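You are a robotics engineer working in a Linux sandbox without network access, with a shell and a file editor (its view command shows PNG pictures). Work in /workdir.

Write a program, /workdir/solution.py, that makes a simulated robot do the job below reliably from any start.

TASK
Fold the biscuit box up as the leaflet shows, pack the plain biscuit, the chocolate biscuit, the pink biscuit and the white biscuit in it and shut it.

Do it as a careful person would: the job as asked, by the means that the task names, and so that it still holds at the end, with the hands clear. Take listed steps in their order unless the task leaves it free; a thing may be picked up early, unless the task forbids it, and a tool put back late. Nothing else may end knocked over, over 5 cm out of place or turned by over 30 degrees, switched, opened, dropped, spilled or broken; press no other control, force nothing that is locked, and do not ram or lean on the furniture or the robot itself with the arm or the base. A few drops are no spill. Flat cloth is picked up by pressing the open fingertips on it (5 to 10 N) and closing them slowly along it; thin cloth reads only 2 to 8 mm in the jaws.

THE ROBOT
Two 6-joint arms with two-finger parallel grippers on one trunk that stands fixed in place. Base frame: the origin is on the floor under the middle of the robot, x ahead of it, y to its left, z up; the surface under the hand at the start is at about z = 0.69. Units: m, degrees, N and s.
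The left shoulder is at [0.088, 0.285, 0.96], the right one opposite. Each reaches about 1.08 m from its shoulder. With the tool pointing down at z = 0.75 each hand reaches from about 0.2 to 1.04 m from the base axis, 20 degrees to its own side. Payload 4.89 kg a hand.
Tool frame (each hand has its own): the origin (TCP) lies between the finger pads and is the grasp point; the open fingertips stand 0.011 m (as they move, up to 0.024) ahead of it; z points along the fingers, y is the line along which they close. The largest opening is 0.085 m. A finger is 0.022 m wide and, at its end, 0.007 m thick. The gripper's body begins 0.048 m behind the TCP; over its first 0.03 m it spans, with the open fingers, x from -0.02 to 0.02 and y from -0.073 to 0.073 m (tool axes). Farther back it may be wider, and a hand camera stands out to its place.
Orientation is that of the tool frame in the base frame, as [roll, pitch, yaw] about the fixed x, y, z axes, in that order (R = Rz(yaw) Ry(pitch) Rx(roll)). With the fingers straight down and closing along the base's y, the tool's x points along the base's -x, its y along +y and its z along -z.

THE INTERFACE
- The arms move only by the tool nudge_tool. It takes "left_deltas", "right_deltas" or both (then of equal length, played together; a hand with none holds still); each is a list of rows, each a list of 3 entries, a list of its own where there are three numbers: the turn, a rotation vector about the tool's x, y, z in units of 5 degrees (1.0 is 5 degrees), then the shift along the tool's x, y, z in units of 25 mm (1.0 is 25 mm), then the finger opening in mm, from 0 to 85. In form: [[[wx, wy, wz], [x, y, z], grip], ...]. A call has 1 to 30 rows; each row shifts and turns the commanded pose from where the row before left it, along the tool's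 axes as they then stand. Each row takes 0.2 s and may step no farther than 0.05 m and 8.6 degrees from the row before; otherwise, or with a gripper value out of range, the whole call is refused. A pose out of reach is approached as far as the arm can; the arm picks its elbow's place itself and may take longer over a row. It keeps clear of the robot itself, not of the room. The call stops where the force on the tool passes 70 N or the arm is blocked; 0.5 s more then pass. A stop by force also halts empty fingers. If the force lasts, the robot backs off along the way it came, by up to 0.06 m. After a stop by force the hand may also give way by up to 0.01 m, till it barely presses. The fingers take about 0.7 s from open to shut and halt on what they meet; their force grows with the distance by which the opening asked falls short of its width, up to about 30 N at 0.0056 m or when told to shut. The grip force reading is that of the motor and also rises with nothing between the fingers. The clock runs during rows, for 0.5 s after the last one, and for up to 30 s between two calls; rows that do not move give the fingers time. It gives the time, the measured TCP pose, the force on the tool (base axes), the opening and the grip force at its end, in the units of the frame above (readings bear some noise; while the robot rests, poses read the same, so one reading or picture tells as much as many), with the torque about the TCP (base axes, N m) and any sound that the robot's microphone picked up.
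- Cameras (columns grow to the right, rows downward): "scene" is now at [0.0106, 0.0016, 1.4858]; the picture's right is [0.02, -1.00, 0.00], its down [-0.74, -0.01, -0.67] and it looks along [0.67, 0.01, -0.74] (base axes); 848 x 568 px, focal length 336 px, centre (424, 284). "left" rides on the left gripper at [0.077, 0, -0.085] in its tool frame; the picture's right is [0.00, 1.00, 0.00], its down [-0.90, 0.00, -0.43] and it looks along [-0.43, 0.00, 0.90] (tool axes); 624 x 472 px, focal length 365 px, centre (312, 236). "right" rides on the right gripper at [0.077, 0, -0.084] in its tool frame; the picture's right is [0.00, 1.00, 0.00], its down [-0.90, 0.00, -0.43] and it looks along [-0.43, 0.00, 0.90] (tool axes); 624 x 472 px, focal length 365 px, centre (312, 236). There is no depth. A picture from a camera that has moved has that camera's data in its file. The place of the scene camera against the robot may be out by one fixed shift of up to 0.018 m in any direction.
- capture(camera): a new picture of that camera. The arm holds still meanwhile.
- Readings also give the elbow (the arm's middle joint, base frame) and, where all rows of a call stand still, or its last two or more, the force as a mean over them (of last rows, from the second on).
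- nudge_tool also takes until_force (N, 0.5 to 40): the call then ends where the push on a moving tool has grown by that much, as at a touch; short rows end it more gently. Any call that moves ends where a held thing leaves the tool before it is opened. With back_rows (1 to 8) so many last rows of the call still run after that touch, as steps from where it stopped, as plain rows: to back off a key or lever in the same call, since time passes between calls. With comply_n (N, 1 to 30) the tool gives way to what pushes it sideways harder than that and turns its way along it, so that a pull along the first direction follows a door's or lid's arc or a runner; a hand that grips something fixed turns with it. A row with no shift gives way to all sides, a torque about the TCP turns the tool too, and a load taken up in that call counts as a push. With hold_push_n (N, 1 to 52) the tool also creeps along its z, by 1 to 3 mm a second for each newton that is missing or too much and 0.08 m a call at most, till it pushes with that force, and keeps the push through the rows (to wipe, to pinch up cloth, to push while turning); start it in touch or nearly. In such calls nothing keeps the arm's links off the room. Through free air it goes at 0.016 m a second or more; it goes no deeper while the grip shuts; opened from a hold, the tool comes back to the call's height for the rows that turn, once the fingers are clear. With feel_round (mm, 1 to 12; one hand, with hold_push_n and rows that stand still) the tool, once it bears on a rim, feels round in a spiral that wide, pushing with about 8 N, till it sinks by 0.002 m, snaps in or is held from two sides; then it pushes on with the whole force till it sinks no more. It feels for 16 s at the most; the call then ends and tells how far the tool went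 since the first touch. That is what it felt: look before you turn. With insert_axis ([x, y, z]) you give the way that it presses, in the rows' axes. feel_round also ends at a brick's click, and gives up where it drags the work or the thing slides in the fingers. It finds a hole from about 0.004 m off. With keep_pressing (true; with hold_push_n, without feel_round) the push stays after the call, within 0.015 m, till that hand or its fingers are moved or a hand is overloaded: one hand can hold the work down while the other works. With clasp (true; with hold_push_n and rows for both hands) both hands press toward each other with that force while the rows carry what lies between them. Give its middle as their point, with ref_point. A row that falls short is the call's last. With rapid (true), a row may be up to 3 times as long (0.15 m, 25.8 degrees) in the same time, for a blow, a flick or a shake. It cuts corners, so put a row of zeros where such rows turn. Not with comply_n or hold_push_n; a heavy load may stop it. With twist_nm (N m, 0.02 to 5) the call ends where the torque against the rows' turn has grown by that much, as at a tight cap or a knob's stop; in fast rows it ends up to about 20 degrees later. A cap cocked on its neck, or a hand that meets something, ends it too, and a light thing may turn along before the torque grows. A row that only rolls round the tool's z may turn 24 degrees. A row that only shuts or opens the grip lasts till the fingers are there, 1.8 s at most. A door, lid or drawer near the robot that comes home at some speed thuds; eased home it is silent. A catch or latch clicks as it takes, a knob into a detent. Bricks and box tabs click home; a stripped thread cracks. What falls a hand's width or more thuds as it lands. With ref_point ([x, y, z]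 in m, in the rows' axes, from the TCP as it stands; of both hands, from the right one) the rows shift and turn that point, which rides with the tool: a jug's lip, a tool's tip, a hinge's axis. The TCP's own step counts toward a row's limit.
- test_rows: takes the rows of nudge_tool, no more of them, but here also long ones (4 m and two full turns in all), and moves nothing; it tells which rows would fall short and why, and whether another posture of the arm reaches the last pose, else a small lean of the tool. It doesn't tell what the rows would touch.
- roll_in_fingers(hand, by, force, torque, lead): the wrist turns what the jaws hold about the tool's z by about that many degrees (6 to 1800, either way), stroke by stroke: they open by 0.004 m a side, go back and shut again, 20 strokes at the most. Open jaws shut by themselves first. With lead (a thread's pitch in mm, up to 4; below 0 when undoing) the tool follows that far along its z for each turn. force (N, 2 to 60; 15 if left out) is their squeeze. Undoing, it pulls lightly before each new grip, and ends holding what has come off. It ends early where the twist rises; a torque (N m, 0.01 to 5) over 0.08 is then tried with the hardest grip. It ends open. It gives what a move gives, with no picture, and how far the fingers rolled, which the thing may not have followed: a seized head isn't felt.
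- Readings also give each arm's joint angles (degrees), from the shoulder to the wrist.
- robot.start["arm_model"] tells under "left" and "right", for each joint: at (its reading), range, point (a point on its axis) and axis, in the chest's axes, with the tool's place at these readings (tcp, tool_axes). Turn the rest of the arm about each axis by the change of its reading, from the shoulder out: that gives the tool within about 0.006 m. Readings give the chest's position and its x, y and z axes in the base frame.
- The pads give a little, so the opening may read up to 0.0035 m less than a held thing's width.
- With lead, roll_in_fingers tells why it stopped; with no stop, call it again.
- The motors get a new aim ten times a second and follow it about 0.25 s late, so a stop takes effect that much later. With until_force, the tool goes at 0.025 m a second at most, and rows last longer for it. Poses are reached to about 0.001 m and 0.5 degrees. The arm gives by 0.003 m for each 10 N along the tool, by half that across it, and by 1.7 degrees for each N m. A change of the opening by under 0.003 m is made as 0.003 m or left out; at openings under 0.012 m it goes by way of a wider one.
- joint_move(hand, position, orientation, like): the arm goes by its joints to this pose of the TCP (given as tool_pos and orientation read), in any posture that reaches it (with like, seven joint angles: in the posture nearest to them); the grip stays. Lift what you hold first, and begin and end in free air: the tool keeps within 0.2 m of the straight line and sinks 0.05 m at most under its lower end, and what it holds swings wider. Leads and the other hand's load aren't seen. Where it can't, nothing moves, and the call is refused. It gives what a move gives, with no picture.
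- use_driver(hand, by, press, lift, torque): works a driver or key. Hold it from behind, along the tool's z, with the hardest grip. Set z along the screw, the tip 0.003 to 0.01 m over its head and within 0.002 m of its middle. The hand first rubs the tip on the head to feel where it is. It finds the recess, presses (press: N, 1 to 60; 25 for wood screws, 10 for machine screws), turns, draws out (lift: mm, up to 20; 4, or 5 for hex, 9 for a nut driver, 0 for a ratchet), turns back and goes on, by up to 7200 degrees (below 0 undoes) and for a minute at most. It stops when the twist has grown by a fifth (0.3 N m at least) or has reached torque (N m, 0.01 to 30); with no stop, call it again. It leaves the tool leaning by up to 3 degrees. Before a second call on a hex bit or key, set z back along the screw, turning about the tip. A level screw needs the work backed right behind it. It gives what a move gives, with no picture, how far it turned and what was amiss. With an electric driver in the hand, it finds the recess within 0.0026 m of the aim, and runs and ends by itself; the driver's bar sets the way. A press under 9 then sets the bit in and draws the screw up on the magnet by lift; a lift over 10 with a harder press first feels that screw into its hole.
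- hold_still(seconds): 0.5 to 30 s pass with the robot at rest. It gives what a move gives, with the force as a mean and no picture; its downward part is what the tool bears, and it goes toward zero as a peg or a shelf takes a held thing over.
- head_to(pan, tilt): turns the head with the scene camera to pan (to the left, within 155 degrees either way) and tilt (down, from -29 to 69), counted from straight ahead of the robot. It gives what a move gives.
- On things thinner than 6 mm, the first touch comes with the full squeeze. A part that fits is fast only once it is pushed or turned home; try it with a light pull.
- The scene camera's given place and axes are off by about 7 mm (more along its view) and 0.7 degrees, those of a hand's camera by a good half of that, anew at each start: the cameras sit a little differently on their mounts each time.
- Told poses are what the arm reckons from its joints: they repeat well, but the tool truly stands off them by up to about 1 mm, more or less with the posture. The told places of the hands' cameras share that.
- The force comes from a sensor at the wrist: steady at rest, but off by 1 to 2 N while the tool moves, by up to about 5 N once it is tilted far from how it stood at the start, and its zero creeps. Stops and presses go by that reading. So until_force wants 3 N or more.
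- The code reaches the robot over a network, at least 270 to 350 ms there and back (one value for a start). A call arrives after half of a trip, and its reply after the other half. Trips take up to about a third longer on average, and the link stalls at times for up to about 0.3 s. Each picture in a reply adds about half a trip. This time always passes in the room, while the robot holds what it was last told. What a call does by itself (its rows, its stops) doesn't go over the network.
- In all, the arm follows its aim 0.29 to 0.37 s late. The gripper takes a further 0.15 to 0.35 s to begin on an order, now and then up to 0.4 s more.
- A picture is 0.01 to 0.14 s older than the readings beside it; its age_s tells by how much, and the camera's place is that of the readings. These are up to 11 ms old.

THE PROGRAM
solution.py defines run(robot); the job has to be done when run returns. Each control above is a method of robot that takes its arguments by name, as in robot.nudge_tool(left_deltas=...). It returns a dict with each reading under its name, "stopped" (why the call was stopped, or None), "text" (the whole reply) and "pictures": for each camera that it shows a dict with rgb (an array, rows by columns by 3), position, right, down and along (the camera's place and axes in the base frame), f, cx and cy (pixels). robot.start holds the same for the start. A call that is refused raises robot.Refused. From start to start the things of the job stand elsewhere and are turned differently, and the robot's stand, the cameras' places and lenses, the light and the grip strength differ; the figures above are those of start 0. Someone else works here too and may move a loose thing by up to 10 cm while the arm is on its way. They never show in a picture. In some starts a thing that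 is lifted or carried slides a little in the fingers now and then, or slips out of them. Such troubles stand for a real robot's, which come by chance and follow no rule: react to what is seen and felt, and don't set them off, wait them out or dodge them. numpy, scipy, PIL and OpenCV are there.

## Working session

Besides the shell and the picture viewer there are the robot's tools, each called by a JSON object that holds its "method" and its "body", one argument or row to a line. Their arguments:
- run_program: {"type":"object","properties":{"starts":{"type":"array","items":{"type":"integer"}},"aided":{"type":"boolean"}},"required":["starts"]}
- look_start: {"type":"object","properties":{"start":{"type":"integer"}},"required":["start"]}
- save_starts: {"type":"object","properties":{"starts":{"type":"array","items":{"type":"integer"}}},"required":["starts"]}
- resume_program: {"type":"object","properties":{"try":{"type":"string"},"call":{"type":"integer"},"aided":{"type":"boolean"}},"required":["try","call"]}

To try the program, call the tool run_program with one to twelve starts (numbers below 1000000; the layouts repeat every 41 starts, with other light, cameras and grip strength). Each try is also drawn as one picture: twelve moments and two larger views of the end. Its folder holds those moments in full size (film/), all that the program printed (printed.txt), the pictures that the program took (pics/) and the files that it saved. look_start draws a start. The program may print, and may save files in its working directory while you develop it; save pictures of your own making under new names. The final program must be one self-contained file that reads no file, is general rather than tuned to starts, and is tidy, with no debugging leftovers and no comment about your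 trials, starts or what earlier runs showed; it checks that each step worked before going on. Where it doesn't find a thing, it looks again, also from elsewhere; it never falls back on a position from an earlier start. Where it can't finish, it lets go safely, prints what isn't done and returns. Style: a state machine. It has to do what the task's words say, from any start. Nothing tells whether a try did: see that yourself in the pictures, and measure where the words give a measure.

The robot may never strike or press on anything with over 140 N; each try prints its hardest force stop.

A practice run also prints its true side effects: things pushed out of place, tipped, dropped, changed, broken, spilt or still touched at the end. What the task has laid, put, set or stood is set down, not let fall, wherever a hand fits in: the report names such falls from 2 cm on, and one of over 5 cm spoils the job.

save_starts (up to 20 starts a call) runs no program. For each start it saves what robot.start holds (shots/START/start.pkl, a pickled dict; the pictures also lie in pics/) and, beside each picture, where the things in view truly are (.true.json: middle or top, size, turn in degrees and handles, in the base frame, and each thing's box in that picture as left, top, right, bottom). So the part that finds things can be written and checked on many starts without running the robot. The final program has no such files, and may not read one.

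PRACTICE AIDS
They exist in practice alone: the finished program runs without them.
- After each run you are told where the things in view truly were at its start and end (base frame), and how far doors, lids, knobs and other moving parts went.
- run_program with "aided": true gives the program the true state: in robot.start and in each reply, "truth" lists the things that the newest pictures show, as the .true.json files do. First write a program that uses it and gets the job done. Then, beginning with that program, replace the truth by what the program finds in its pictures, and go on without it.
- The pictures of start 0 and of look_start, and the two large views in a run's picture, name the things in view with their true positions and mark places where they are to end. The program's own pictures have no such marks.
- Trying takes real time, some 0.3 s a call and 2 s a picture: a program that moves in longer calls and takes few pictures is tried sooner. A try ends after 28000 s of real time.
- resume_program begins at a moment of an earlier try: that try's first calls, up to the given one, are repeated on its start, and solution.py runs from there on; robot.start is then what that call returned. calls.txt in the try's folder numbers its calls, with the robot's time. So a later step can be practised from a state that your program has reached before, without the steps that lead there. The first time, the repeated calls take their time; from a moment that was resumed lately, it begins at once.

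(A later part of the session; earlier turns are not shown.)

```bash
cd /workdir && cat p2_sight.py
```

```text
# ---------------------------------------------------------------------------- sight

CARD_TINT = 0.16                # how much yellower than the counter the card is
DARK = 55                       # what is darker than this is taken for the robot's own gripper
MOUNT_DOUBT = {"scene": vec(9, 9, 14, 0.7, 0.7, 0.7), "left": vec(4, 4, 7, 0.4, 0.4, 0.4),
               "right": vec(4, 4, 7, 0.4, 0.4, 0.4)}


class Camera:
    """What has been learned about a camera: its mount's error and the colour it gives the counter."""

    def __init__(self, name):
        self.name, self.mount, self.counter_tint, self.counter_colour = name, np.zeros(6), None, None


def colour_of(rgb):
    """Brightness, red against green and green against blue, all as logarithms."""
    red, green, blue = np.moveaxis(np.log(rgb + 7), -1, 0)
    return np.stack([(red + green + blue) / 3, red - green, green - blue], -1)


class Picture:
    def __init__(self, shot, camera):
        self.camera, self.focus, self.centre = camera, shot["f"], vec(shot["cx"], shot["cy"]) - 0.5
        self.told_origin = np.array(shot["position"]) * 1000 - COUNTER
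        self.told_axes = np.column_stack([shot["right"], shot["down"], shot["along"]])
        self.rgb = np.asarray(shot["rgb"], np.float32)[..., :3] + 1
        smooth = cv2.GaussianBlur(self.rgb, (0, 0), 1.0)
        self.light = smooth.mean(2)
        tint = np.log(smooth[..., :2].mean(2) / smooth[..., 2])
        if camera.counter_tint is None:
            self.learn_counter(smooth, tint)
        self.tint = tint - camera.counter_tint
        self.yellow = self.rgb[..., :2].mean(2) - np.exp(camera.counter_tint) * self.rgb[..., 2]

    def learn_counter(self, rgb, tint):
        """The counter has the commonest tint on the work top that has the card's tint beside it."""
        spots = np.stack(np.meshgrid(np.arange(550, 950, 4), np.arange(-500, 200, 4), [0]), -1).reshape(-1, 3)
        pixels = self.project(spots)
        columns, rows = np.int32(pixels[self.sample(self.light, pixels, 0) > DARK]).T
        counts, bounds = np.histogram(tint[rows, columns], np.arange(-0.4, 0.7, 0.005))
        counts, gap = gaussian_filter1d(counts.astype(float), 3), round(CARD_TINT / 0.005)
        self.camera.counter_tint = bounds[np.argmax(counts[:-gap] ** 2 * counts[gap:])] + 0.0025
        bare = np.abs(tint[rows, columns] - self.camera.counter_tint) < 0.03
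        self.camera.counter_colour = np.median(colour_of(rgb[rows, columns][bare]), 0)

    def viewpoint(self, mount=None):
        mount = self.camera.mount if mount is None else mount
        return (self.told_origin + self.told_axes @ mount[:3],
                self.told_axes @ Rotation.from_rotvec(mount[3:], degrees=True).as_matrix())

    def project(self, points, mount=None):
        origin, axes = self.viewpoint(mount)
        seen = (points - origin) @ axes
        return self.centre + self.focus * seen[..., :2] / np.maximum(seen[..., 2:], 10)

    @staticmethod
    def sample(image, pixels, outside=np.nan):
        return map_coordinates(image, [pixels[..., 1], pixels[..., 0]], order=1, cval=outside)

    def from_above(self, xs, ys, z, frame=WORLD):
        """The picture laid onto a level plane: rows go with xs and columns with ys."""
        grid = np.stack(np.meshgrid(xs, ys, [z], indexing="ij"), -1)[:, :, 0]
        pixels = np.float32(self.project(frame.to_world(grid)))
        return cv2.remap(self.rgb, pixels[..., 0], pixels[..., 1], cv2.INTER_LINEAR)

    def cardness(self):
        """+1 where card shows, -1 where something else does, 0 where the gripper hides it."""
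        card = (self.tint > CARD_TINT * 0.6) & (self.tint < CARD_TINT * 2.8)
        return np.where(self.light < DARK, 0, np.where(card, 1, -1)).astype(np.float32)

    def outline_of(self, place, angles, mount=None):
        """The mask of the pixels that the box would cover."""
        mask = np.zeros(self.light.shape, np.uint8)
        for faces in solids(angles).values():
            lower, upper = (np.int32(np.round(self.project(place.to_world(face), mount) * 16)) for face in faces)
            walls = np.stack([lower, np.roll(lower, 1, 0), np.roll(upper, 1, 0), upper], 1)
            for polygon in (lower, upper, *walls):
                cv2.fillPoly(mask, [polygon], 1, shift=4)
        return mask


Matches = namedtuple("Matches", "points owners pixels normals expected")


def match_outline(picture, place, angles, span, mount=None):
    """Pair points of the box's silhouette with the card's edge, found within `span` pixels of them."""
    def pixels_of(points):
        return picture.project(place.to_world(folded(points, RIM_OWNER, angles)), mount)

    middle = pixels_of(RIM)
    along = pixels_of(RIM + RIM_DIRECTION) - middle
    normals = along[:, ::-1] * (1, -1) / (np.linalg.norm(along, axis=1, keepdims=True) + 1e-9)
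    mask = picture.outline_of(place, angles, mount).astype(np.float32)
    normals *= np.sign(picture.sample(mask, middle - 5 * normals, 0)
                       - picture.sample(mask, middle + 5 * normals, 0))[:, None]
    outer_face = np.sign(((pixels_of(RIM + UP) - middle) * normals).sum(1))
    points = RIM + UP * CARD * outer_face[:, None]
    pixels = pixels_of(points)

    def probe(image, offsets, outside=np.nan):
        return picture.sample(image, pixels[:, None] + normals[:, None] * np.reshape(offsets, (-1, 1)), outside)

    offsets = np.arange(-span - 4, span + 4.1, 0.5)
    usable = (probe(mask, [2, 4, 7]) < 0.5).all(1) & (probe(mask, [-2, -4]) > 0.5).all(1)
    usable &= (probe(picture.light, [-5, -3, 3, 5], 0) > DARK).all(1)
    drop = -gaussian_filter1d(np.nan_to_num(probe(picture.yellow, offsets)), 2.5, order=1)
    best, rows = drop[:, 7:-7].argmax(1) + 7, np.arange(len(points))
    before, peak, after = (drop[rows, best + k] for k in (-1, 0, 1))
    offset = offsets[best] + np.clip(0.25 * (before - after) / (before - 2 * peak + after - 1e-9), -0.5, 0.5)
    pixels = pixels + normals * offset[:, None]
    inner, outer = probe(picture.tint, [-3.5, 3.5]).T
    found = usable & (inner > CARD_TINT * 0.6) & (outer < CARD_TINT * 0.7) & (inner - outer > CARD_TINT * 0.35)
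    found &= (probe(picture.light, [-4, 4], 0) > DARK).all(1)
    return Matches(points[found], RIM_OWNER[found], pixels[found], normals[found], usable.sum())


Fit = namedtuple("Fit", "place angles mount support share doubt")


def fit_box(pictures, place, angles, loose=(), calibrate=False, place_doubt=(30, 30, 10), spans=(16, 8, 4, 3)):
    """Fit the box's place, the angles of the `loose` panels and, if asked, the camera's mount."""
    camera = pictures[0].camera
    start = np.r_[place, [angles[name] for name in loose], np.zeros(6 * calibrate)]
    doubt = np.r_[place_doubt, np.full(len(loose), 4.0), MOUNT_DOUBT[camera.name][:6 * calibrate]]

    def unpack(x):
        return Place(*x[:3]), {**angles, **dict(zip(loose, x[3:]))}, x[-6:] if calibrate else camera.mount

    def errors(x):
        place, angles, mount = unpack(x)
        return np.concatenate(
            [((picture.project(place.to_world(folded(m.points, m.owners, angles)), mount) - m.pixels)
              * m.normals).sum(1) for picture, m in zip(pictures, matches)])

    def costs(x):
        misses = errors(x)
        return np.r_[0.5 * misses / np.sqrt(1 + (misses / tolerance) ** 2), (x - start) / doubt]

    x = start.copy()
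    for span in spans:
        matches = [match_outline(picture, *unpack(x)[:2], span, unpack(x)[2]) for picture in pictures]
        tolerance = span / 2.5
        solution = least_squares(costs, x, x_scale=doubt, max_nfev=10)
        x = solution.x
    support = int((np.abs(errors(x)) < 1.5).sum())
    slopes = solution.jac[:, :3 + len(loose)]
    spread = np.sqrt(np.diag(np.linalg.inv(slopes.T @ slopes)))
    return Fit(*unpack(x), support, support / max(1, sum(m.expected for m in matches)),
               max(spread[0], spread[1], spread[2] * 2))


def trusted(fit):
    return fit.support >= 35 and fit.share >= 0.55 and fit.doubt < 1.5


def search_box(picture, angles, around, reach, turn):
    """The place within `reach` and `turn` of a given one where the box best covers the card in view."""
    inside = folded(FACE, FACE_OWNER, angles)
    footprint = np.ones((140, 100), np.uint8)
    corner = vec(-280, -250)
    for faces in solids(angles).values():
        cv2.fillPoly(footprint, [np.int32(np.round((faces[0][:, :2] - corner)[:, ::-1] / 5))], 0)
    distance = cv2.distanceTransform(footprint, cv2.DIST_L2, 3) * 5
    ring = np.argwhere((distance > 10) & (distance < 26))[::6] * 5 + corner
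    probes = np.r_[inside[::2], np.c_[ring, np.zeros(len(ring))]]
    weights = np.r_[np.full(len(inside[::2]), 1 / len(inside[::2])), np.full(len(ring), -1 / len(ring))]
    cardness = np.pad(picture.cardness(), 1)
    limit = np.array(cardness.shape[::-1]) - 1

    def best_near(centre, reach, turn, step, turn_step):
        offsets = sweep(-reach, reach, step)
        spots = np.stack(np.meshgrid(centre.x + offsets, centre.y + offsets, [0]), -1).reshape(-1, 3)
        results = []
        for heading in centre.heading + sweep(-turn, turn, turn_step):
            pixels = picture.project(spots[:, None] + probes @ turned(UP, heading).T)
            columns, rows = np.moveaxis(np.clip(np.int32(pixels + 1.5), 0, limit), -1, 0)
            scores = cardness[rows, columns] @ weights
            results.append((scores.max(), Place(*spots[scores.argmax(), :2], heading)))
        return max(results)[1]

    return best_near(best_near(around, reach, turn, 16, 6), 16, 6, 4, 1.5)


def left_unfolded(picture, place, angles, name):
    """Whether card shows where this panel would stick out, had it not been folded."""
    outside = cv2.dilate(picture.outline_of(place, angles), np.ones((11, 11), np.uint8)) == 0
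    cardness = picture.cardness()
    for share in (0, 0.2, 0.4, 0.6):
        extra = (picture.outline_of(place, {**angles, name: angles[name] * share}) > 0) & outside & (cardness != 0)
        if extra.sum() > 250 and cardness[extra].mean() > 0.6:
            return True
    return False


BISCUIT_RADIUS = 26.0
# Each biscuit's colour against the counter's, how far that may be off, the height that it shows at,
# and the least score that tells it from other things; paper has much the colour of the white one.
Looks = namedtuple("Looks", "colour spread height least")
BISCUITS = {"plain": Looks((-0.2, 0.25, 0.52), (0.50, 0.08, 0.12), 27, 0.5),
            "chocolate": Looks((-1.08, 0.245, 0.13), (0.40, 0.06, 0.08), 26, 0.5),
            "pink": Looks((-0.05, 0.47, -0.13), (0.50, 0.14, 0.10), 29, 0.5),
            "white": Looks((0.3, 0.025, 0.035), (0.22, 0.035, 0.035), 29, 0.68)}


def roundness(image, radius):
    """For each cell, the share of the circle around it along which an edge of the image runs."""
    slope_x, slope_y = np.gradient(image, axis=(0, 1))
    rows, columns = image.shape[:2]
    margin, headings = int(radius) + 1, np.arange(0, 180, 12)
    total = np.zeros((rows, columns), np.float32)
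    for c, s in map(cos_sin, headings):
        across, along = (np.linalg.norm(a * slope_x + b * slope_y, axis=2) for a, b in ((c, s), (-s, c)))
        edge = np.pad(cv2.dilate(np.uint8((across > 0.012) & (along < 0.35 * across)), np.ones((2, 2))), margin)
        for way in (1, -1):
            row, column = margin + round(way * radius * c), margin + round(way * radius * s)
            total += edge[row:row + rows, column:column + columns]
    return total / (2 * len(headings))


def find_biscuit(picture, kind, around, reach):
    """The middle of the biscuit of this kind within `reach` of a point, or None if it doesn't show."""
    looks, cell = BISCUITS[kind], 1.5
    xs, ys = (np.arange(-reach - 45, reach + 45, cell) + middle for middle in around[:2])
    colour = colour_of(cv2.GaussianBlur(picture.from_above(xs, ys, looks.height), (0, 0), 1.0))
    misfit = (colour - picture.camera.counter_colour - looks.colour) / looks.spread
    alike = np.float32(np.exp(-(misfit ** 2).sum(2) ** 2 / 16))
    radius = np.hypot(*np.mgrid[-27:28, -27:28]) * cell
    disc = np.float32(radius < BISCUIT_RADIUS - 3)
    score = (cv2.filter2D(alike, -1, disc / disc.sum()) * roundness(colour, BISCUIT_RADIUS / cell))[30:-30, 30:-30]
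    if score.max() < looks.least:
        return None
    row, column = np.array(np.unravel_index(score.argmax(), score.shape)) + 30
    weights = alike[row - 27:row + 28, column - 27:column + 28] * (radius < BISCUIT_RADIUS + 5)
    offset = (np.mgrid[-27:28, -27:28] * weights).sum((1, 2)) / weights.sum() * cell
    return vec(xs[row] + offset[0], ys[column] + offset[1], 0)


class Worktop:
    """The counter as the head camera sees it: its front edge and the outlines of what stands on it."""
    CELL = 4.0
    XS, YS = np.arange(300, 1200, CELL), np.arange(-900, 500, CELL)

    def __init__(self, picture, blank):
        plan = cv2.GaussianBlur(np.log(picture.from_above(self.XS, self.YS, 0) + 20), (0, 0), 1.0)
        along_x, along_y = (np.abs(np.gradient(plan, axis=axis)).max(2) for axis in (0, 1))
        own = np.zeros(along_x.shape, np.uint8)
        for faces in solids(FLAT).values():
            cv2.fillPoly(own, [self.cells(blank.to_world(faces[0]))[:, ::-1].copy()], 1)
        free = cv2.dilate(own, np.ones((7, 7), np.uint8)) == 0
        self.edge = self.find_front_edge(along_x * free, blank)
        grid = np.stack(np.meshgrid(self.XS, self.YS, [0], indexing="ij"), -1)[:, :, 0]
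        lines = (np.hypot(along_x, along_y) > 0.035) & free & (self.depth(grid) > 16)
        _, labels, stats, _ = cv2.connectedComponentsWithStats(np.uint8(lines))
        things = lines & (stats[labels, cv2.CC_STAT_AREA] > 25)
        self.room = cv2.distanceTransform(np.uint8(~things), cv2.DIST_L2, 5) * self.CELL

    def cells(self, points):
        cells = np.int32(np.round((points[..., :2] - (self.XS[0], self.YS[0])) / self.CELL))
        return np.clip(cells, 0, (len(self.XS) - 1, len(self.YS) - 1))

    def find_front_edge(self, steps, blank):
        """A frame on the farthest long straight line that runs across in front of the blank."""
        across = np.arange(-420, 420, self.CELL)
        depths = np.arange(-320, -60, 2.0)
        grid = np.stack(np.meshgrid(depths, across, [0], indexing="ij"), -1)[:, :, 0]
        strengths = {}
        for heading in sweep(-12, 12, 0.5):
            rows, columns = np.moveaxis(self.cells(Place(blank.x, blank.y, heading).to_world(grid)), -1, 0)
            strengths[heading] = np.minimum(steps[rows, columns], 0.04).mean(1)
        heading = max(strengths, key=lambda h: np.sum(np.diff(strengths[h]) ** 2))
        strength = strengths[heading]
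        strong = np.flatnonzero(strength > (strength.max() + np.median(strength)) / 2)
        origin = Place(blank.x, blank.y, heading).to_world((depths[strong[-1]] - 4, 0, 0))
        return Place(*origin[:2], heading)

    def depth(self, points):
        """How far behind the front edge these points lie."""
        return self.edge.from_world(points)[..., 0]

    def best_place(self, wish, turn, zones, reaches):
        """The place near `wish` that keeps the zones (box frame) free and the box on the counter.

        `reaches` lists (side, point of the box frame, least and greatest distance from that arm's base).
        """
        zone = np.array([(u, v, 0) for u0, u1, v0, v1 in zones
                         for u in sweep(u0, u1, 12) for v in sweep(v0, v1, 12)])
        base = np.array([(u, v, 0) for u in (-HALF_LENGTH, HALF_LENGTH) for v in (-HALF_WIDTH, HALF_WIDTH)])
        spots = np.stack(np.meshgrid(wish.x + sweep(-48, 160, 8), wish.y + sweep(-240, 120, 8), [0]), -1)
        spots = spots.reshape(-1, 1, 3)
        options = []
        for heading in wish.heading + sweep(-turn, turn, 5):
            spin = turned(UP, heading).T
            room = self.room[tuple(np.moveaxis(self.cells(spots + zone @ spin), -1, 0))]
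            cost = np.hypot(spots[:, 0, 0] - wish.x, spots[:, 0, 1] - wish.y) + 3 * abs(heading - wish.heading)
            cost += 30 * np.maximum(0, 9 - room).sum(1) + 3 * np.maximum(0, 25 - room.min(1))
            margin = self.depth(spots + base @ spin).min(1)
            cost += 30 * np.maximum(0, 18 - margin) + 2 * np.maximum(0, 40 - margin)
            for side, point, least, most in reaches:
                distance = np.linalg.norm(spots[:, 0] + vec(*point, 0) @ spin - (60, side * 420, 0), axis=1)
                cost += 12 * (np.maximum(0, distance - most) + np.maximum(0, least - distance))
            options.append((cost.min(), Place(*spots[cost.argmin(), 0, :2], heading)))
        return min(options)[1]
```

```bash
cd /workdir && sed -n 1,380p p3_job.py
```

```text
# ---------------------------------------------------------------------------- the job

# Where the box is wanted for its sides, its front wall and its lid: the wish, how far it may be turned,
# the zones that must be free (u0, u1, v0, v1) and the points that each arm must reach.
SIDE_STATION = (Place(648, -160, 0), 10,
                [(-150, 150, -185, 180), (130, 320, -135, 135), (-195, -130, -95, 95)],
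                [(LEFT, (120, 118), 0, 895), (LEFT, (0, 58), 0, 890)])
FRONT_STATION = (Place(664, -160, 0), 10,
                 [(-90, 130, -120, 120), (130, 320, -135, 135), (-225, -90, -95, 95)],
                 [(LEFT, (25, 86), 0, 885), (RIGHT, (-375, -22), 295, 900)])
LID_STATION = (Place(630, -100, -90), 15,
               [(-115, 130, -100, 100), (130, 280, -175, 175), (270, 360, -90, 90)],
               [(LEFT, (-29, 36), 0, 905), (LEFT, (0, 0), 0, 905), (LEFT, (42, -62), 0, 900),
                (RIGHT, (232, -160), 380, 900), (RIGHT, (232, 160), 0, 890)])
# The biscuits' places in the order of packing, each with the lean that lets the hand reach it.
SLOTS = [((31, 36), 12), ((-27, -36), 0), ((31, -36), 12), ((-27, 36), 0)]
SLOT_YAW = 38
GRIP_HEIGHT, CARRY_HEIGHT = 13.0, 75.0
WALL_TOPS = np.array([(u, v, 0) for u in sweep(-73, 73, 15) for v in sweep(-86, 86, 15) if abs(u) > 72 or abs(v) > 85])
STAND_BY = (330, -30, 150)      # where the right hand waits beyond the lid
ASIDE = -22.0                   # v at which the right hand works on the front wall, clear of the left one
# The shapes that a step which was broken off may have left the front panels and the lid in.
FRONT_SHAPES = [dict(zip(("front wall", "wall top", "inner wall"), angles))
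                for angles in ((0, 0, 0), (25, 5, 5), (52, 57, 14), (90, 90, 90))]
LID_SHAPES = [{"back wall": back, "lid": lid, "flap": 57 if back + lid < 160 else 88}
              for back in (4, 20, 35, 50, 62, 75, 88) for lid in (0, 15, 30, 45, 60, 75, 90)
              if back - 50 < lid < back + 15]
SHUT_TURN = 174.0               # back wall and lid together have turned at least this far when the box is shut
TRIES = 5


def free_yaw(spot, obstacles):
    """The hand's heading, as near its usual one as may be, at which the open fingers clear the round obstacles."""
    def room(yaw):
        fingers = [spot + way * 42 * level(yaw + 90) for way in (1, -1)]
        return min(19, *(np.linalg.norm(finger - at) - radius for finger in fingers for at, radius in obstacles))

    return max((-45, -15, -75, 15, -105, 45), key=room)


def free_slots(spots):
    return [slot for slot in SLOTS
            if all(np.linalg.norm(spot[:2] - slot[0]) > 2 * BISCUIT_RADIUS - 3 for spot in spots)]


class State(Enum):
    """The steps in their order, each with what it gets done."""
    SURVEY = "finding the blank"
    RIGHT_SIDE = "folding the right side up"
    ALIGN = "bringing the blank within reach of both hands"
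    LEFT_SIDE = "folding the left side up"
    EARS = "folding the ears in"
    FRONT_WALL = "folding the front wall up"
    INNER_WALL = "rolling the inner wall over into its slots"
    TURN = "turning the box"
    BACK_WALL = "folding the back wall up"
    WINGS = "folding the lid's wings in"
    FLAP = "folding the lid's flap in"
    PACK = "packing the biscuits"
    SHUT = "shutting the lid"


class Job:
    def __init__(self, robot):
        self.rig = Rig(robot)
        self.hands = self.rig.hands
        self.left, self.right = self.hands[LEFT], self.hands[RIGHT]
        self.cameras = {name: Camera(name) for name in MOUNT_DOUBT}
        self.angles = dict(FLAT)
        self.springy, self.shapes = set(), []
        self.side_station = self.front_station = self.lid_station = None
        self.floor = {side: 0.0 for side in NAME}
        self.fresh = self.view = None
        self.tray = None

    # ------------------------------------------------------------------------ looking

    def picture(self, camera):
        return Picture(self.rig.capture(camera), self.cameras[camera])

    def fit(self, picture, reach=130):
        """Fit the box where it was last seen, and failing that anywhere near, in each shape that it may have."""
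        def fit_from(place):
            fits = [fit_box([picture], place, {**self.angles, **shape}, sorted(self.springy | set(shape)),
                            calibrate=not picture.camera.mount.any()) for shape in self.shapes or [{}]]
            return max(fits, key=lambda fit: fit.support * fit.share)

        fit = fit_from(self.rig.frame)
        if not trusted(fit):
            fit = fit_from(search_box(picture, self.angles, self.rig.frame, reach, 36))
        if trusted(fit) and self.shapes:
            self.angles.update({name: fit.angles[name] for name in self.shapes[0]})
        return fit

    def locate(self, hand, at, yaw, grip=0):
        """Find the box from above a point of it while nothing holds it; the frame follows it."""
        for height in (0, 30, -20):
            hand.over(vec(*at) + UP * height, yaw, grip=grip)
            picture = self.picture(hand.name)
            fit = self.fit(picture)
            if trusted(fit):
                distance, turn = fit.place.apart(self.rig.frame)
                self.rig.frame = fit.place
                if distance < 30 and turn < 10:
                    return picture
            else:
                self.park(*self.hands.values())
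                fit = self.fit(self.picture("scene"), reach=260)
                if fit.share > 0.5:
                    self.rig.frame = fit.place
        raise Setback("the box is not in sight")

    def stays_put(self, hand):
        """Measure the place of the box from where the hand is; returns whether it was where expected."""
        fit = self.fit(self.picture(hand.name))
        if not trusted(fit):
            raise Setback(f"the box does not show in the {hand.name} camera")
        distance, turn = fit.place.apart(self.rig.frame)
        if distance < 4 and turn < 2:
            return True
        self.rig.frame = fit.place
        return False

    def locate_held(self, hand, at, yaw):
        """Measure the place of the box again, now that the other hand holds it."""
        hand.over(at, yaw)
        fit = self.fit(self.picture(hand.name))
        if not trusted(fit):
            raise Setback("the box does not show where it is held")
        distance, turn = fit.place.apart(self.rig.frame)
        self.rig.frame = fit.place
        if distance > 15 or turn > 8:
            raise Setback("the box had moved before it was held")

    def overview(self, hand):
        """Find the box with both hands free, unless that has just been done."""
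        if self.fresh != (hand.side, self.rig.calls):
            self.park(self.hands[-hand.side])
            if self.rig.frame.heading > -45:
                self.view = self.locate(hand, (-40, 0, 170), 0)
            else:
                self.view = self.locate(hand, (170, -20, 170) if hand is self.right else (0, 0, 150), 90)
            self.fresh = hand.side, self.rig.calls

    def confirm_folds(self, *names, above=None):
        """Look at the box, from above a point of it if one is given, and take back the folds that it belies."""
        if above:
            self.park(self.left)
            self.view = self.locate(self.right, above, 0)
        else:
            self.overview(self.right)
        unfolded = [name for name in names if left_unfolded(self.view, self.rig.frame, self.angles, name)]
        if unfolded:
            self.angles.update(dict.fromkeys(unfolded, 0.0))
            raise Setback(f"the {' and the '.join(unfolded)} did not stay folded")

    def lid_turn(self):
        """How far the back wall and the lid together have turned, as the head camera shows them."""
        self.park(*self.hands.values())
        fit = self.fit(self.picture("scene"))
        if not trusted(fit):
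            raise Setback("the head camera does not show how the lid stands")
        self.rig.frame = fit.place
        return fit.angles["back wall"] + fit.angles["lid"]

    def calibrate(self, hand):
        """Learn how the hand's camera sits on its mount, from three views of the blank."""
        pictures = [self.locate(hand, (-40, 0, 170), 0)]
        for side in NAME:
            hand.over((-45, (side + hand.side) * 20, 130), -side * 90)
            pictures.append(self.picture(hand.name))
        fit = fit_box(pictures, self.rig.frame, self.angles, sorted(self.springy), calibrate=True)
        if not trusted(fit) or fit.share < 0.65:
            raise Setback(f"the views of the {hand.name} camera do not agree")
        self.cameras[hand.name].mount, self.rig.frame = fit.mount, fit.place

    # ------------------------------------------------------------------------ handling

    def park(self, *hands):
        for hand in hands:
            spot = vec(460, hand.side * 430, 230)
            if np.linalg.norm(hand.aim[:3] - spot) > 10:
                hand.over(spot, 0, frame=WORLD)

    def withdraw(self):
        """Let go of whatever is held or pressed, and take both hands out of the way."""
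        for hand in (self.right, self.left):
            try:
                hand.aim = hand.measured()
                if hand.aim[2] < 140:
                    with suppress(OutOfReach):
                        hand.let_go(max(hand.aim[6], hand.width + 8) if hand.width > 2 else None, 140 - hand.aim[2])
                self.park(hand)
            except Setback as setback:
                print(f"While withdrawing: {setback}")

    @staticmethod
    def descend(hand, to, slack=0):
        """Come down to a point; only within `slack` of it may the fingers touch anything."""
        if hand.move(To(to), step=10, until_force=6) and (not slack or hand.true_tip[2] > to[2] + slack):
            raise Setback(f"the {hand.name} hand has met something on its way down")

    def hold_down(self, hand, spot, yaw, lean, force):
        """Pin the card to the counter with the fingertips."""
        hand.over((*spot, 70), yaw, lean)
        self.descend(hand, (*spot, 10), slack=12)
        hand.press(force)
        if hand.true_tip[2] > 2 * CARD + FINGER_HALF_WIDTH * cos_sin(lean)[1] + 4:
            raise Setback(f"the {hand.name} hand has not come down on flat card")

    def hold_base(self, hand):
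        if self.angles["right side"]:
            self.bring_to(self.side_station, self.right)
        else:
            self.overview(self.right)
        self.park(self.hands[-hand.side])
        self.hold_down(hand, (0, hand.side * 15), -hand.side * 70, 24, 42)

    def pinch(self, hand, at, yaw, thickness, leaning=(0, 0, 0)):
        """Take an upright wall between the fingers."""
        hand.over(vec(*at[:2], 70) + leaning, yaw, grip=38)
        self.descend(hand, vec(*at) + leaning)
        hand.move(To(at, grip=16), To(grip=0), *[To()] * 4)
        if not thickness - 3.5 < hand.width < thickness + 3:
            raise Setback(f"the {hand.name} hand has not got hold of the wall")

    def hold_side(self, hand, along, yaw):
        self.pinch(hand, (along, hand.side * HALF_WIDTH, 16), yaw, 2 * CARD, leaning=(0, hand.side * 3, 0))

    def hold_front_wall(self):
        self.pinch(self.left, (ROLLED_WALL, 0, 22), 90, 10)

    def bring_to(self, goal, looker):
        """Find the box and, unless it stands at the goal, slide it there by one of its walls."""
        hand = self.left if goal is self.lid_station else self.right
        for _ in range(4):
            self.overview(looker)
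            start = self.rig.frame
            distance, turn = start.apart(goal)
            if distance < 14 and turn < 4:
                return
            self.park(self.hands[-hand.side])
            if hand is self.left:
                self.hold_front_wall()
            else:
                self.hold_side(hand, 0, 0)
            grasp, yaw = hand.tip + 0.7 * UP, hand.aim[3] - start.heading
            places = [Place(*place) for place in np.linspace(start, goal, int(turn / 4) + 2)]
            hand.move(*[To(place.to_world(grasp), place.heading + yaw) for place in places],
                      step=15, turn=4, frame=WORLD)
            self.rig.frame = goal
            hand.shift(-0.7 * UP)
            hand.let_go(35)
        raise Setback("the box does not follow the hand")

    @staticmethod
    def bear_on_edge(hand, outward, force, unloaded):
        """Push the fingertips against the card's cut edge with about this force; False if they ride over it."""
        for _ in range(3):
            missing = force - (hand.force - unloaded) @ outward
            if missing < 2:
                break
            hand.shift(-outward * min(5, missing / STIFFNESS), step=2)
        return (hand.force - unloaded) @ outward > force / 2

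    def lift_edge(self, hand, edge, outward, length, force):
        """Raise a flat panel a little way, by friction on its edge. Returns whether it came along."""
        clear, floor = edge + outward * (FINGER_HALF_WIDTH + 8), self.floor[hand.side]
        hand.move(To(clear + UP * hand.tip[2]), *[To(clear + UP * (floor + z)) for z in (4, 1, 0)])
        unloaded = hand.force
        hand.move(To(edge + outward * (FINGER_HALF_WIDTH - 3) + UP * floor), step=3)
        for angles in ((0, 2, 4, 6, 9), (9, 12, 15, 18), (18, 22, 25, 28)):
            if not self.bear_on_edge(hand, outward, force, unloaded):
                return False
            arc = np.array([length * (c * outward + s * UP) for c, s in map(cos_sin, angles)])
            hand.move(*map(To, hand.tip + arc[1:] - arc[0]))
            if (hand.force - unloaded) @ outward < 4:
                return False
        return True

    def crease(self, hand, hinge, out, length, yaw, peak, seconds):
        """Lift a flat panel by its edge and fold it over as far as `peak`, so that it takes a set."""
        hinge, outward = vec(*hinge, 0), level(out)

        def beside(reach, height):
            return To(hinge + outward * reach + UP * height)

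        def at_edge(angle):
            c, s = cos_sin(angle)
            bite = 4 * np.clip((60 - angle) / 30, 0, 1)
            return beside(length * c + CARD * s + FINGER_HALF_WIDTH - bite, max(1, CARD + length * s - 10))

        def on_face(angle):
            c, s = cos_sin(angle)
            return beside((length - 8) * c + CARD * s + FINGER_HALF_WIDTH, CARD + (length - 8) * s - CARD * c)

        clear = length + FINGER_HALF_WIDTH + 8
        hand.over(beside(clear, 30).at, yaw)
        self.descend(hand, beside(clear, 5).at)
        if hand.move(beside(clear, -4), step=2, until_force=3):
            self.floor[hand.side] = hand.tip[2]
        for force in (19, 22, 24):
            if self.lift_edge(hand, hinge + outward * length, outward, length, force):
                break
        hand.move(beside(clear, hand.tip[2]), *[beside(clear, self.floor[hand.side] + z) for z in (4.5, 1.5, 0.5)])
        unloaded = hand.force
        hand.move(beside(clear - 11.7, self.floor[hand.side] + 0.3), step=3)
        self.bear_on_edge(hand, outward, 10, unloaded)
        hand.move(*map(at_edge, sweep(15, 85, 5)), *map(on_face, sweep(90, peak, 5)), step=9)
        hand.dwell(seconds)
        pushing = hand.force
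        hand.move(*map(on_face, sweep(peak, 50, 10)), beside(40, 40), beside(40, 70), step=9)
        if np.linalg.norm(pushing - hand.force) < 1.2:
            raise Setback("the panel has slipped off the fingertips")

    def crease_ear(self, hand, end):
        """Sweep an ear in with one finger, and pinch it against its side so that it takes a set."""
        narrow, wide, roll = 14, 52, -hand.side * 30

        def beside(along, inward, z=14):
            return end * (EAR_HINGE + along), hand.side * (EAR_FOOT - inward), z

        def contact(angle):
            c, s = cos_sin(angle)
            return 36 * c + CARD * s + FINGER_HALF_WIDTH, 36 * s - CARD * c

        def sweeping(angle):
            """The fingertip leads at first: a push higher up would tip the side in and jam the ear's foot."""
            (along, inward), opening = contact(angle), np.interp(angle, (45, 90), (narrow, wide))
            return To(beside(along, inward - FINGER_THICKNESS - opening / 2),
                      roll=np.interp(angle, (45, 90), (roll, 0)), grip=opening)

        hand.over(beside(45, -42, 75), 0, 10 if end > 0 and hand is self.left else 0, roll, narrow, height=75)
        self.descend(hand, beside(45, -42))
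        hand.move(*map(sweeping, sweep(0, 90, 10)), To(), To(), step=6, turn=4)
        (along, inward), astride = contact(147), 36 - wide / 2
        hand.move(To(beside(5, astride)), To(beside(along, astride)),
                  To(beside(along, inward / 2 - 1), grip=inward + 2), step=8)
        if np.linalg.norm(hand.force) > 8:
            raise Setback("the ear jams")
        hand.dwell(10)
        hand.move(To(beside(along, 12), grip=40), To(), To(beside(25, 19)), To(beside(25, 19, 75)), step=8)

    def set_angles(self, angles, springy):
        self.angles.update(angles)
        self.springy = self.springy | set(angles) if springy else self.springy - set(angles)

    # ------------------------------------------------------------------------ the states

    def survey(self):
        self.park(self.right, self.left)
        picture = self.picture("scene")
        place = search_box(picture, FLAT, Place(680, -130, 0), 260, 180)
        fit = fit_box([picture], place, FLAT, calibrate=True, spans=(6, 4, 3, 3))
        if fit.share < 0.6:
            raise Setback("the head camera does not show the blank")
        self.rig.frame = fit.place
        self.calibrate(self.right)
        if fit.place.apart(self.rig.frame)[0] > 35:
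            raise Setback("the blank has moved")
        fit = fit_box([picture], self.rig.frame, FLAT, calibrate=True, place_doubt=(0.5, 0.5, 0.2), spans=(10, 6, 4, 3))
        self.cameras["scene"].mount = fit.mount
        worktop = Worktop(picture, self.rig.frame)
        self.side_station, self.front_station, self.lid_station = (
            worktop.best_place(*station) for station in (SIDE_STATION, FRONT_STATION, LID_STATION))
        self.tray = self.rig.frame.to_world((0, 0, 0)) + (0, 280, 0)

    def fold_side(self, side):
        name, worker, holder = f"{NAME[side]} side", self.hands[side], self.hands[-side]
        if not self.angles[name]:
            self.hold_base(holder)
            self.locate_held(worker, (0, side * 140, 110), -side * 90)
            self.crease(worker, (0, side * HALF_WIDTH), side * 90, WALL, -side * 90, 141, 10)
            self.set_angles({name: 82}, springy=True)
            holder.let_go()
        self.confirm_folds(name)

    def right_side(self):
```

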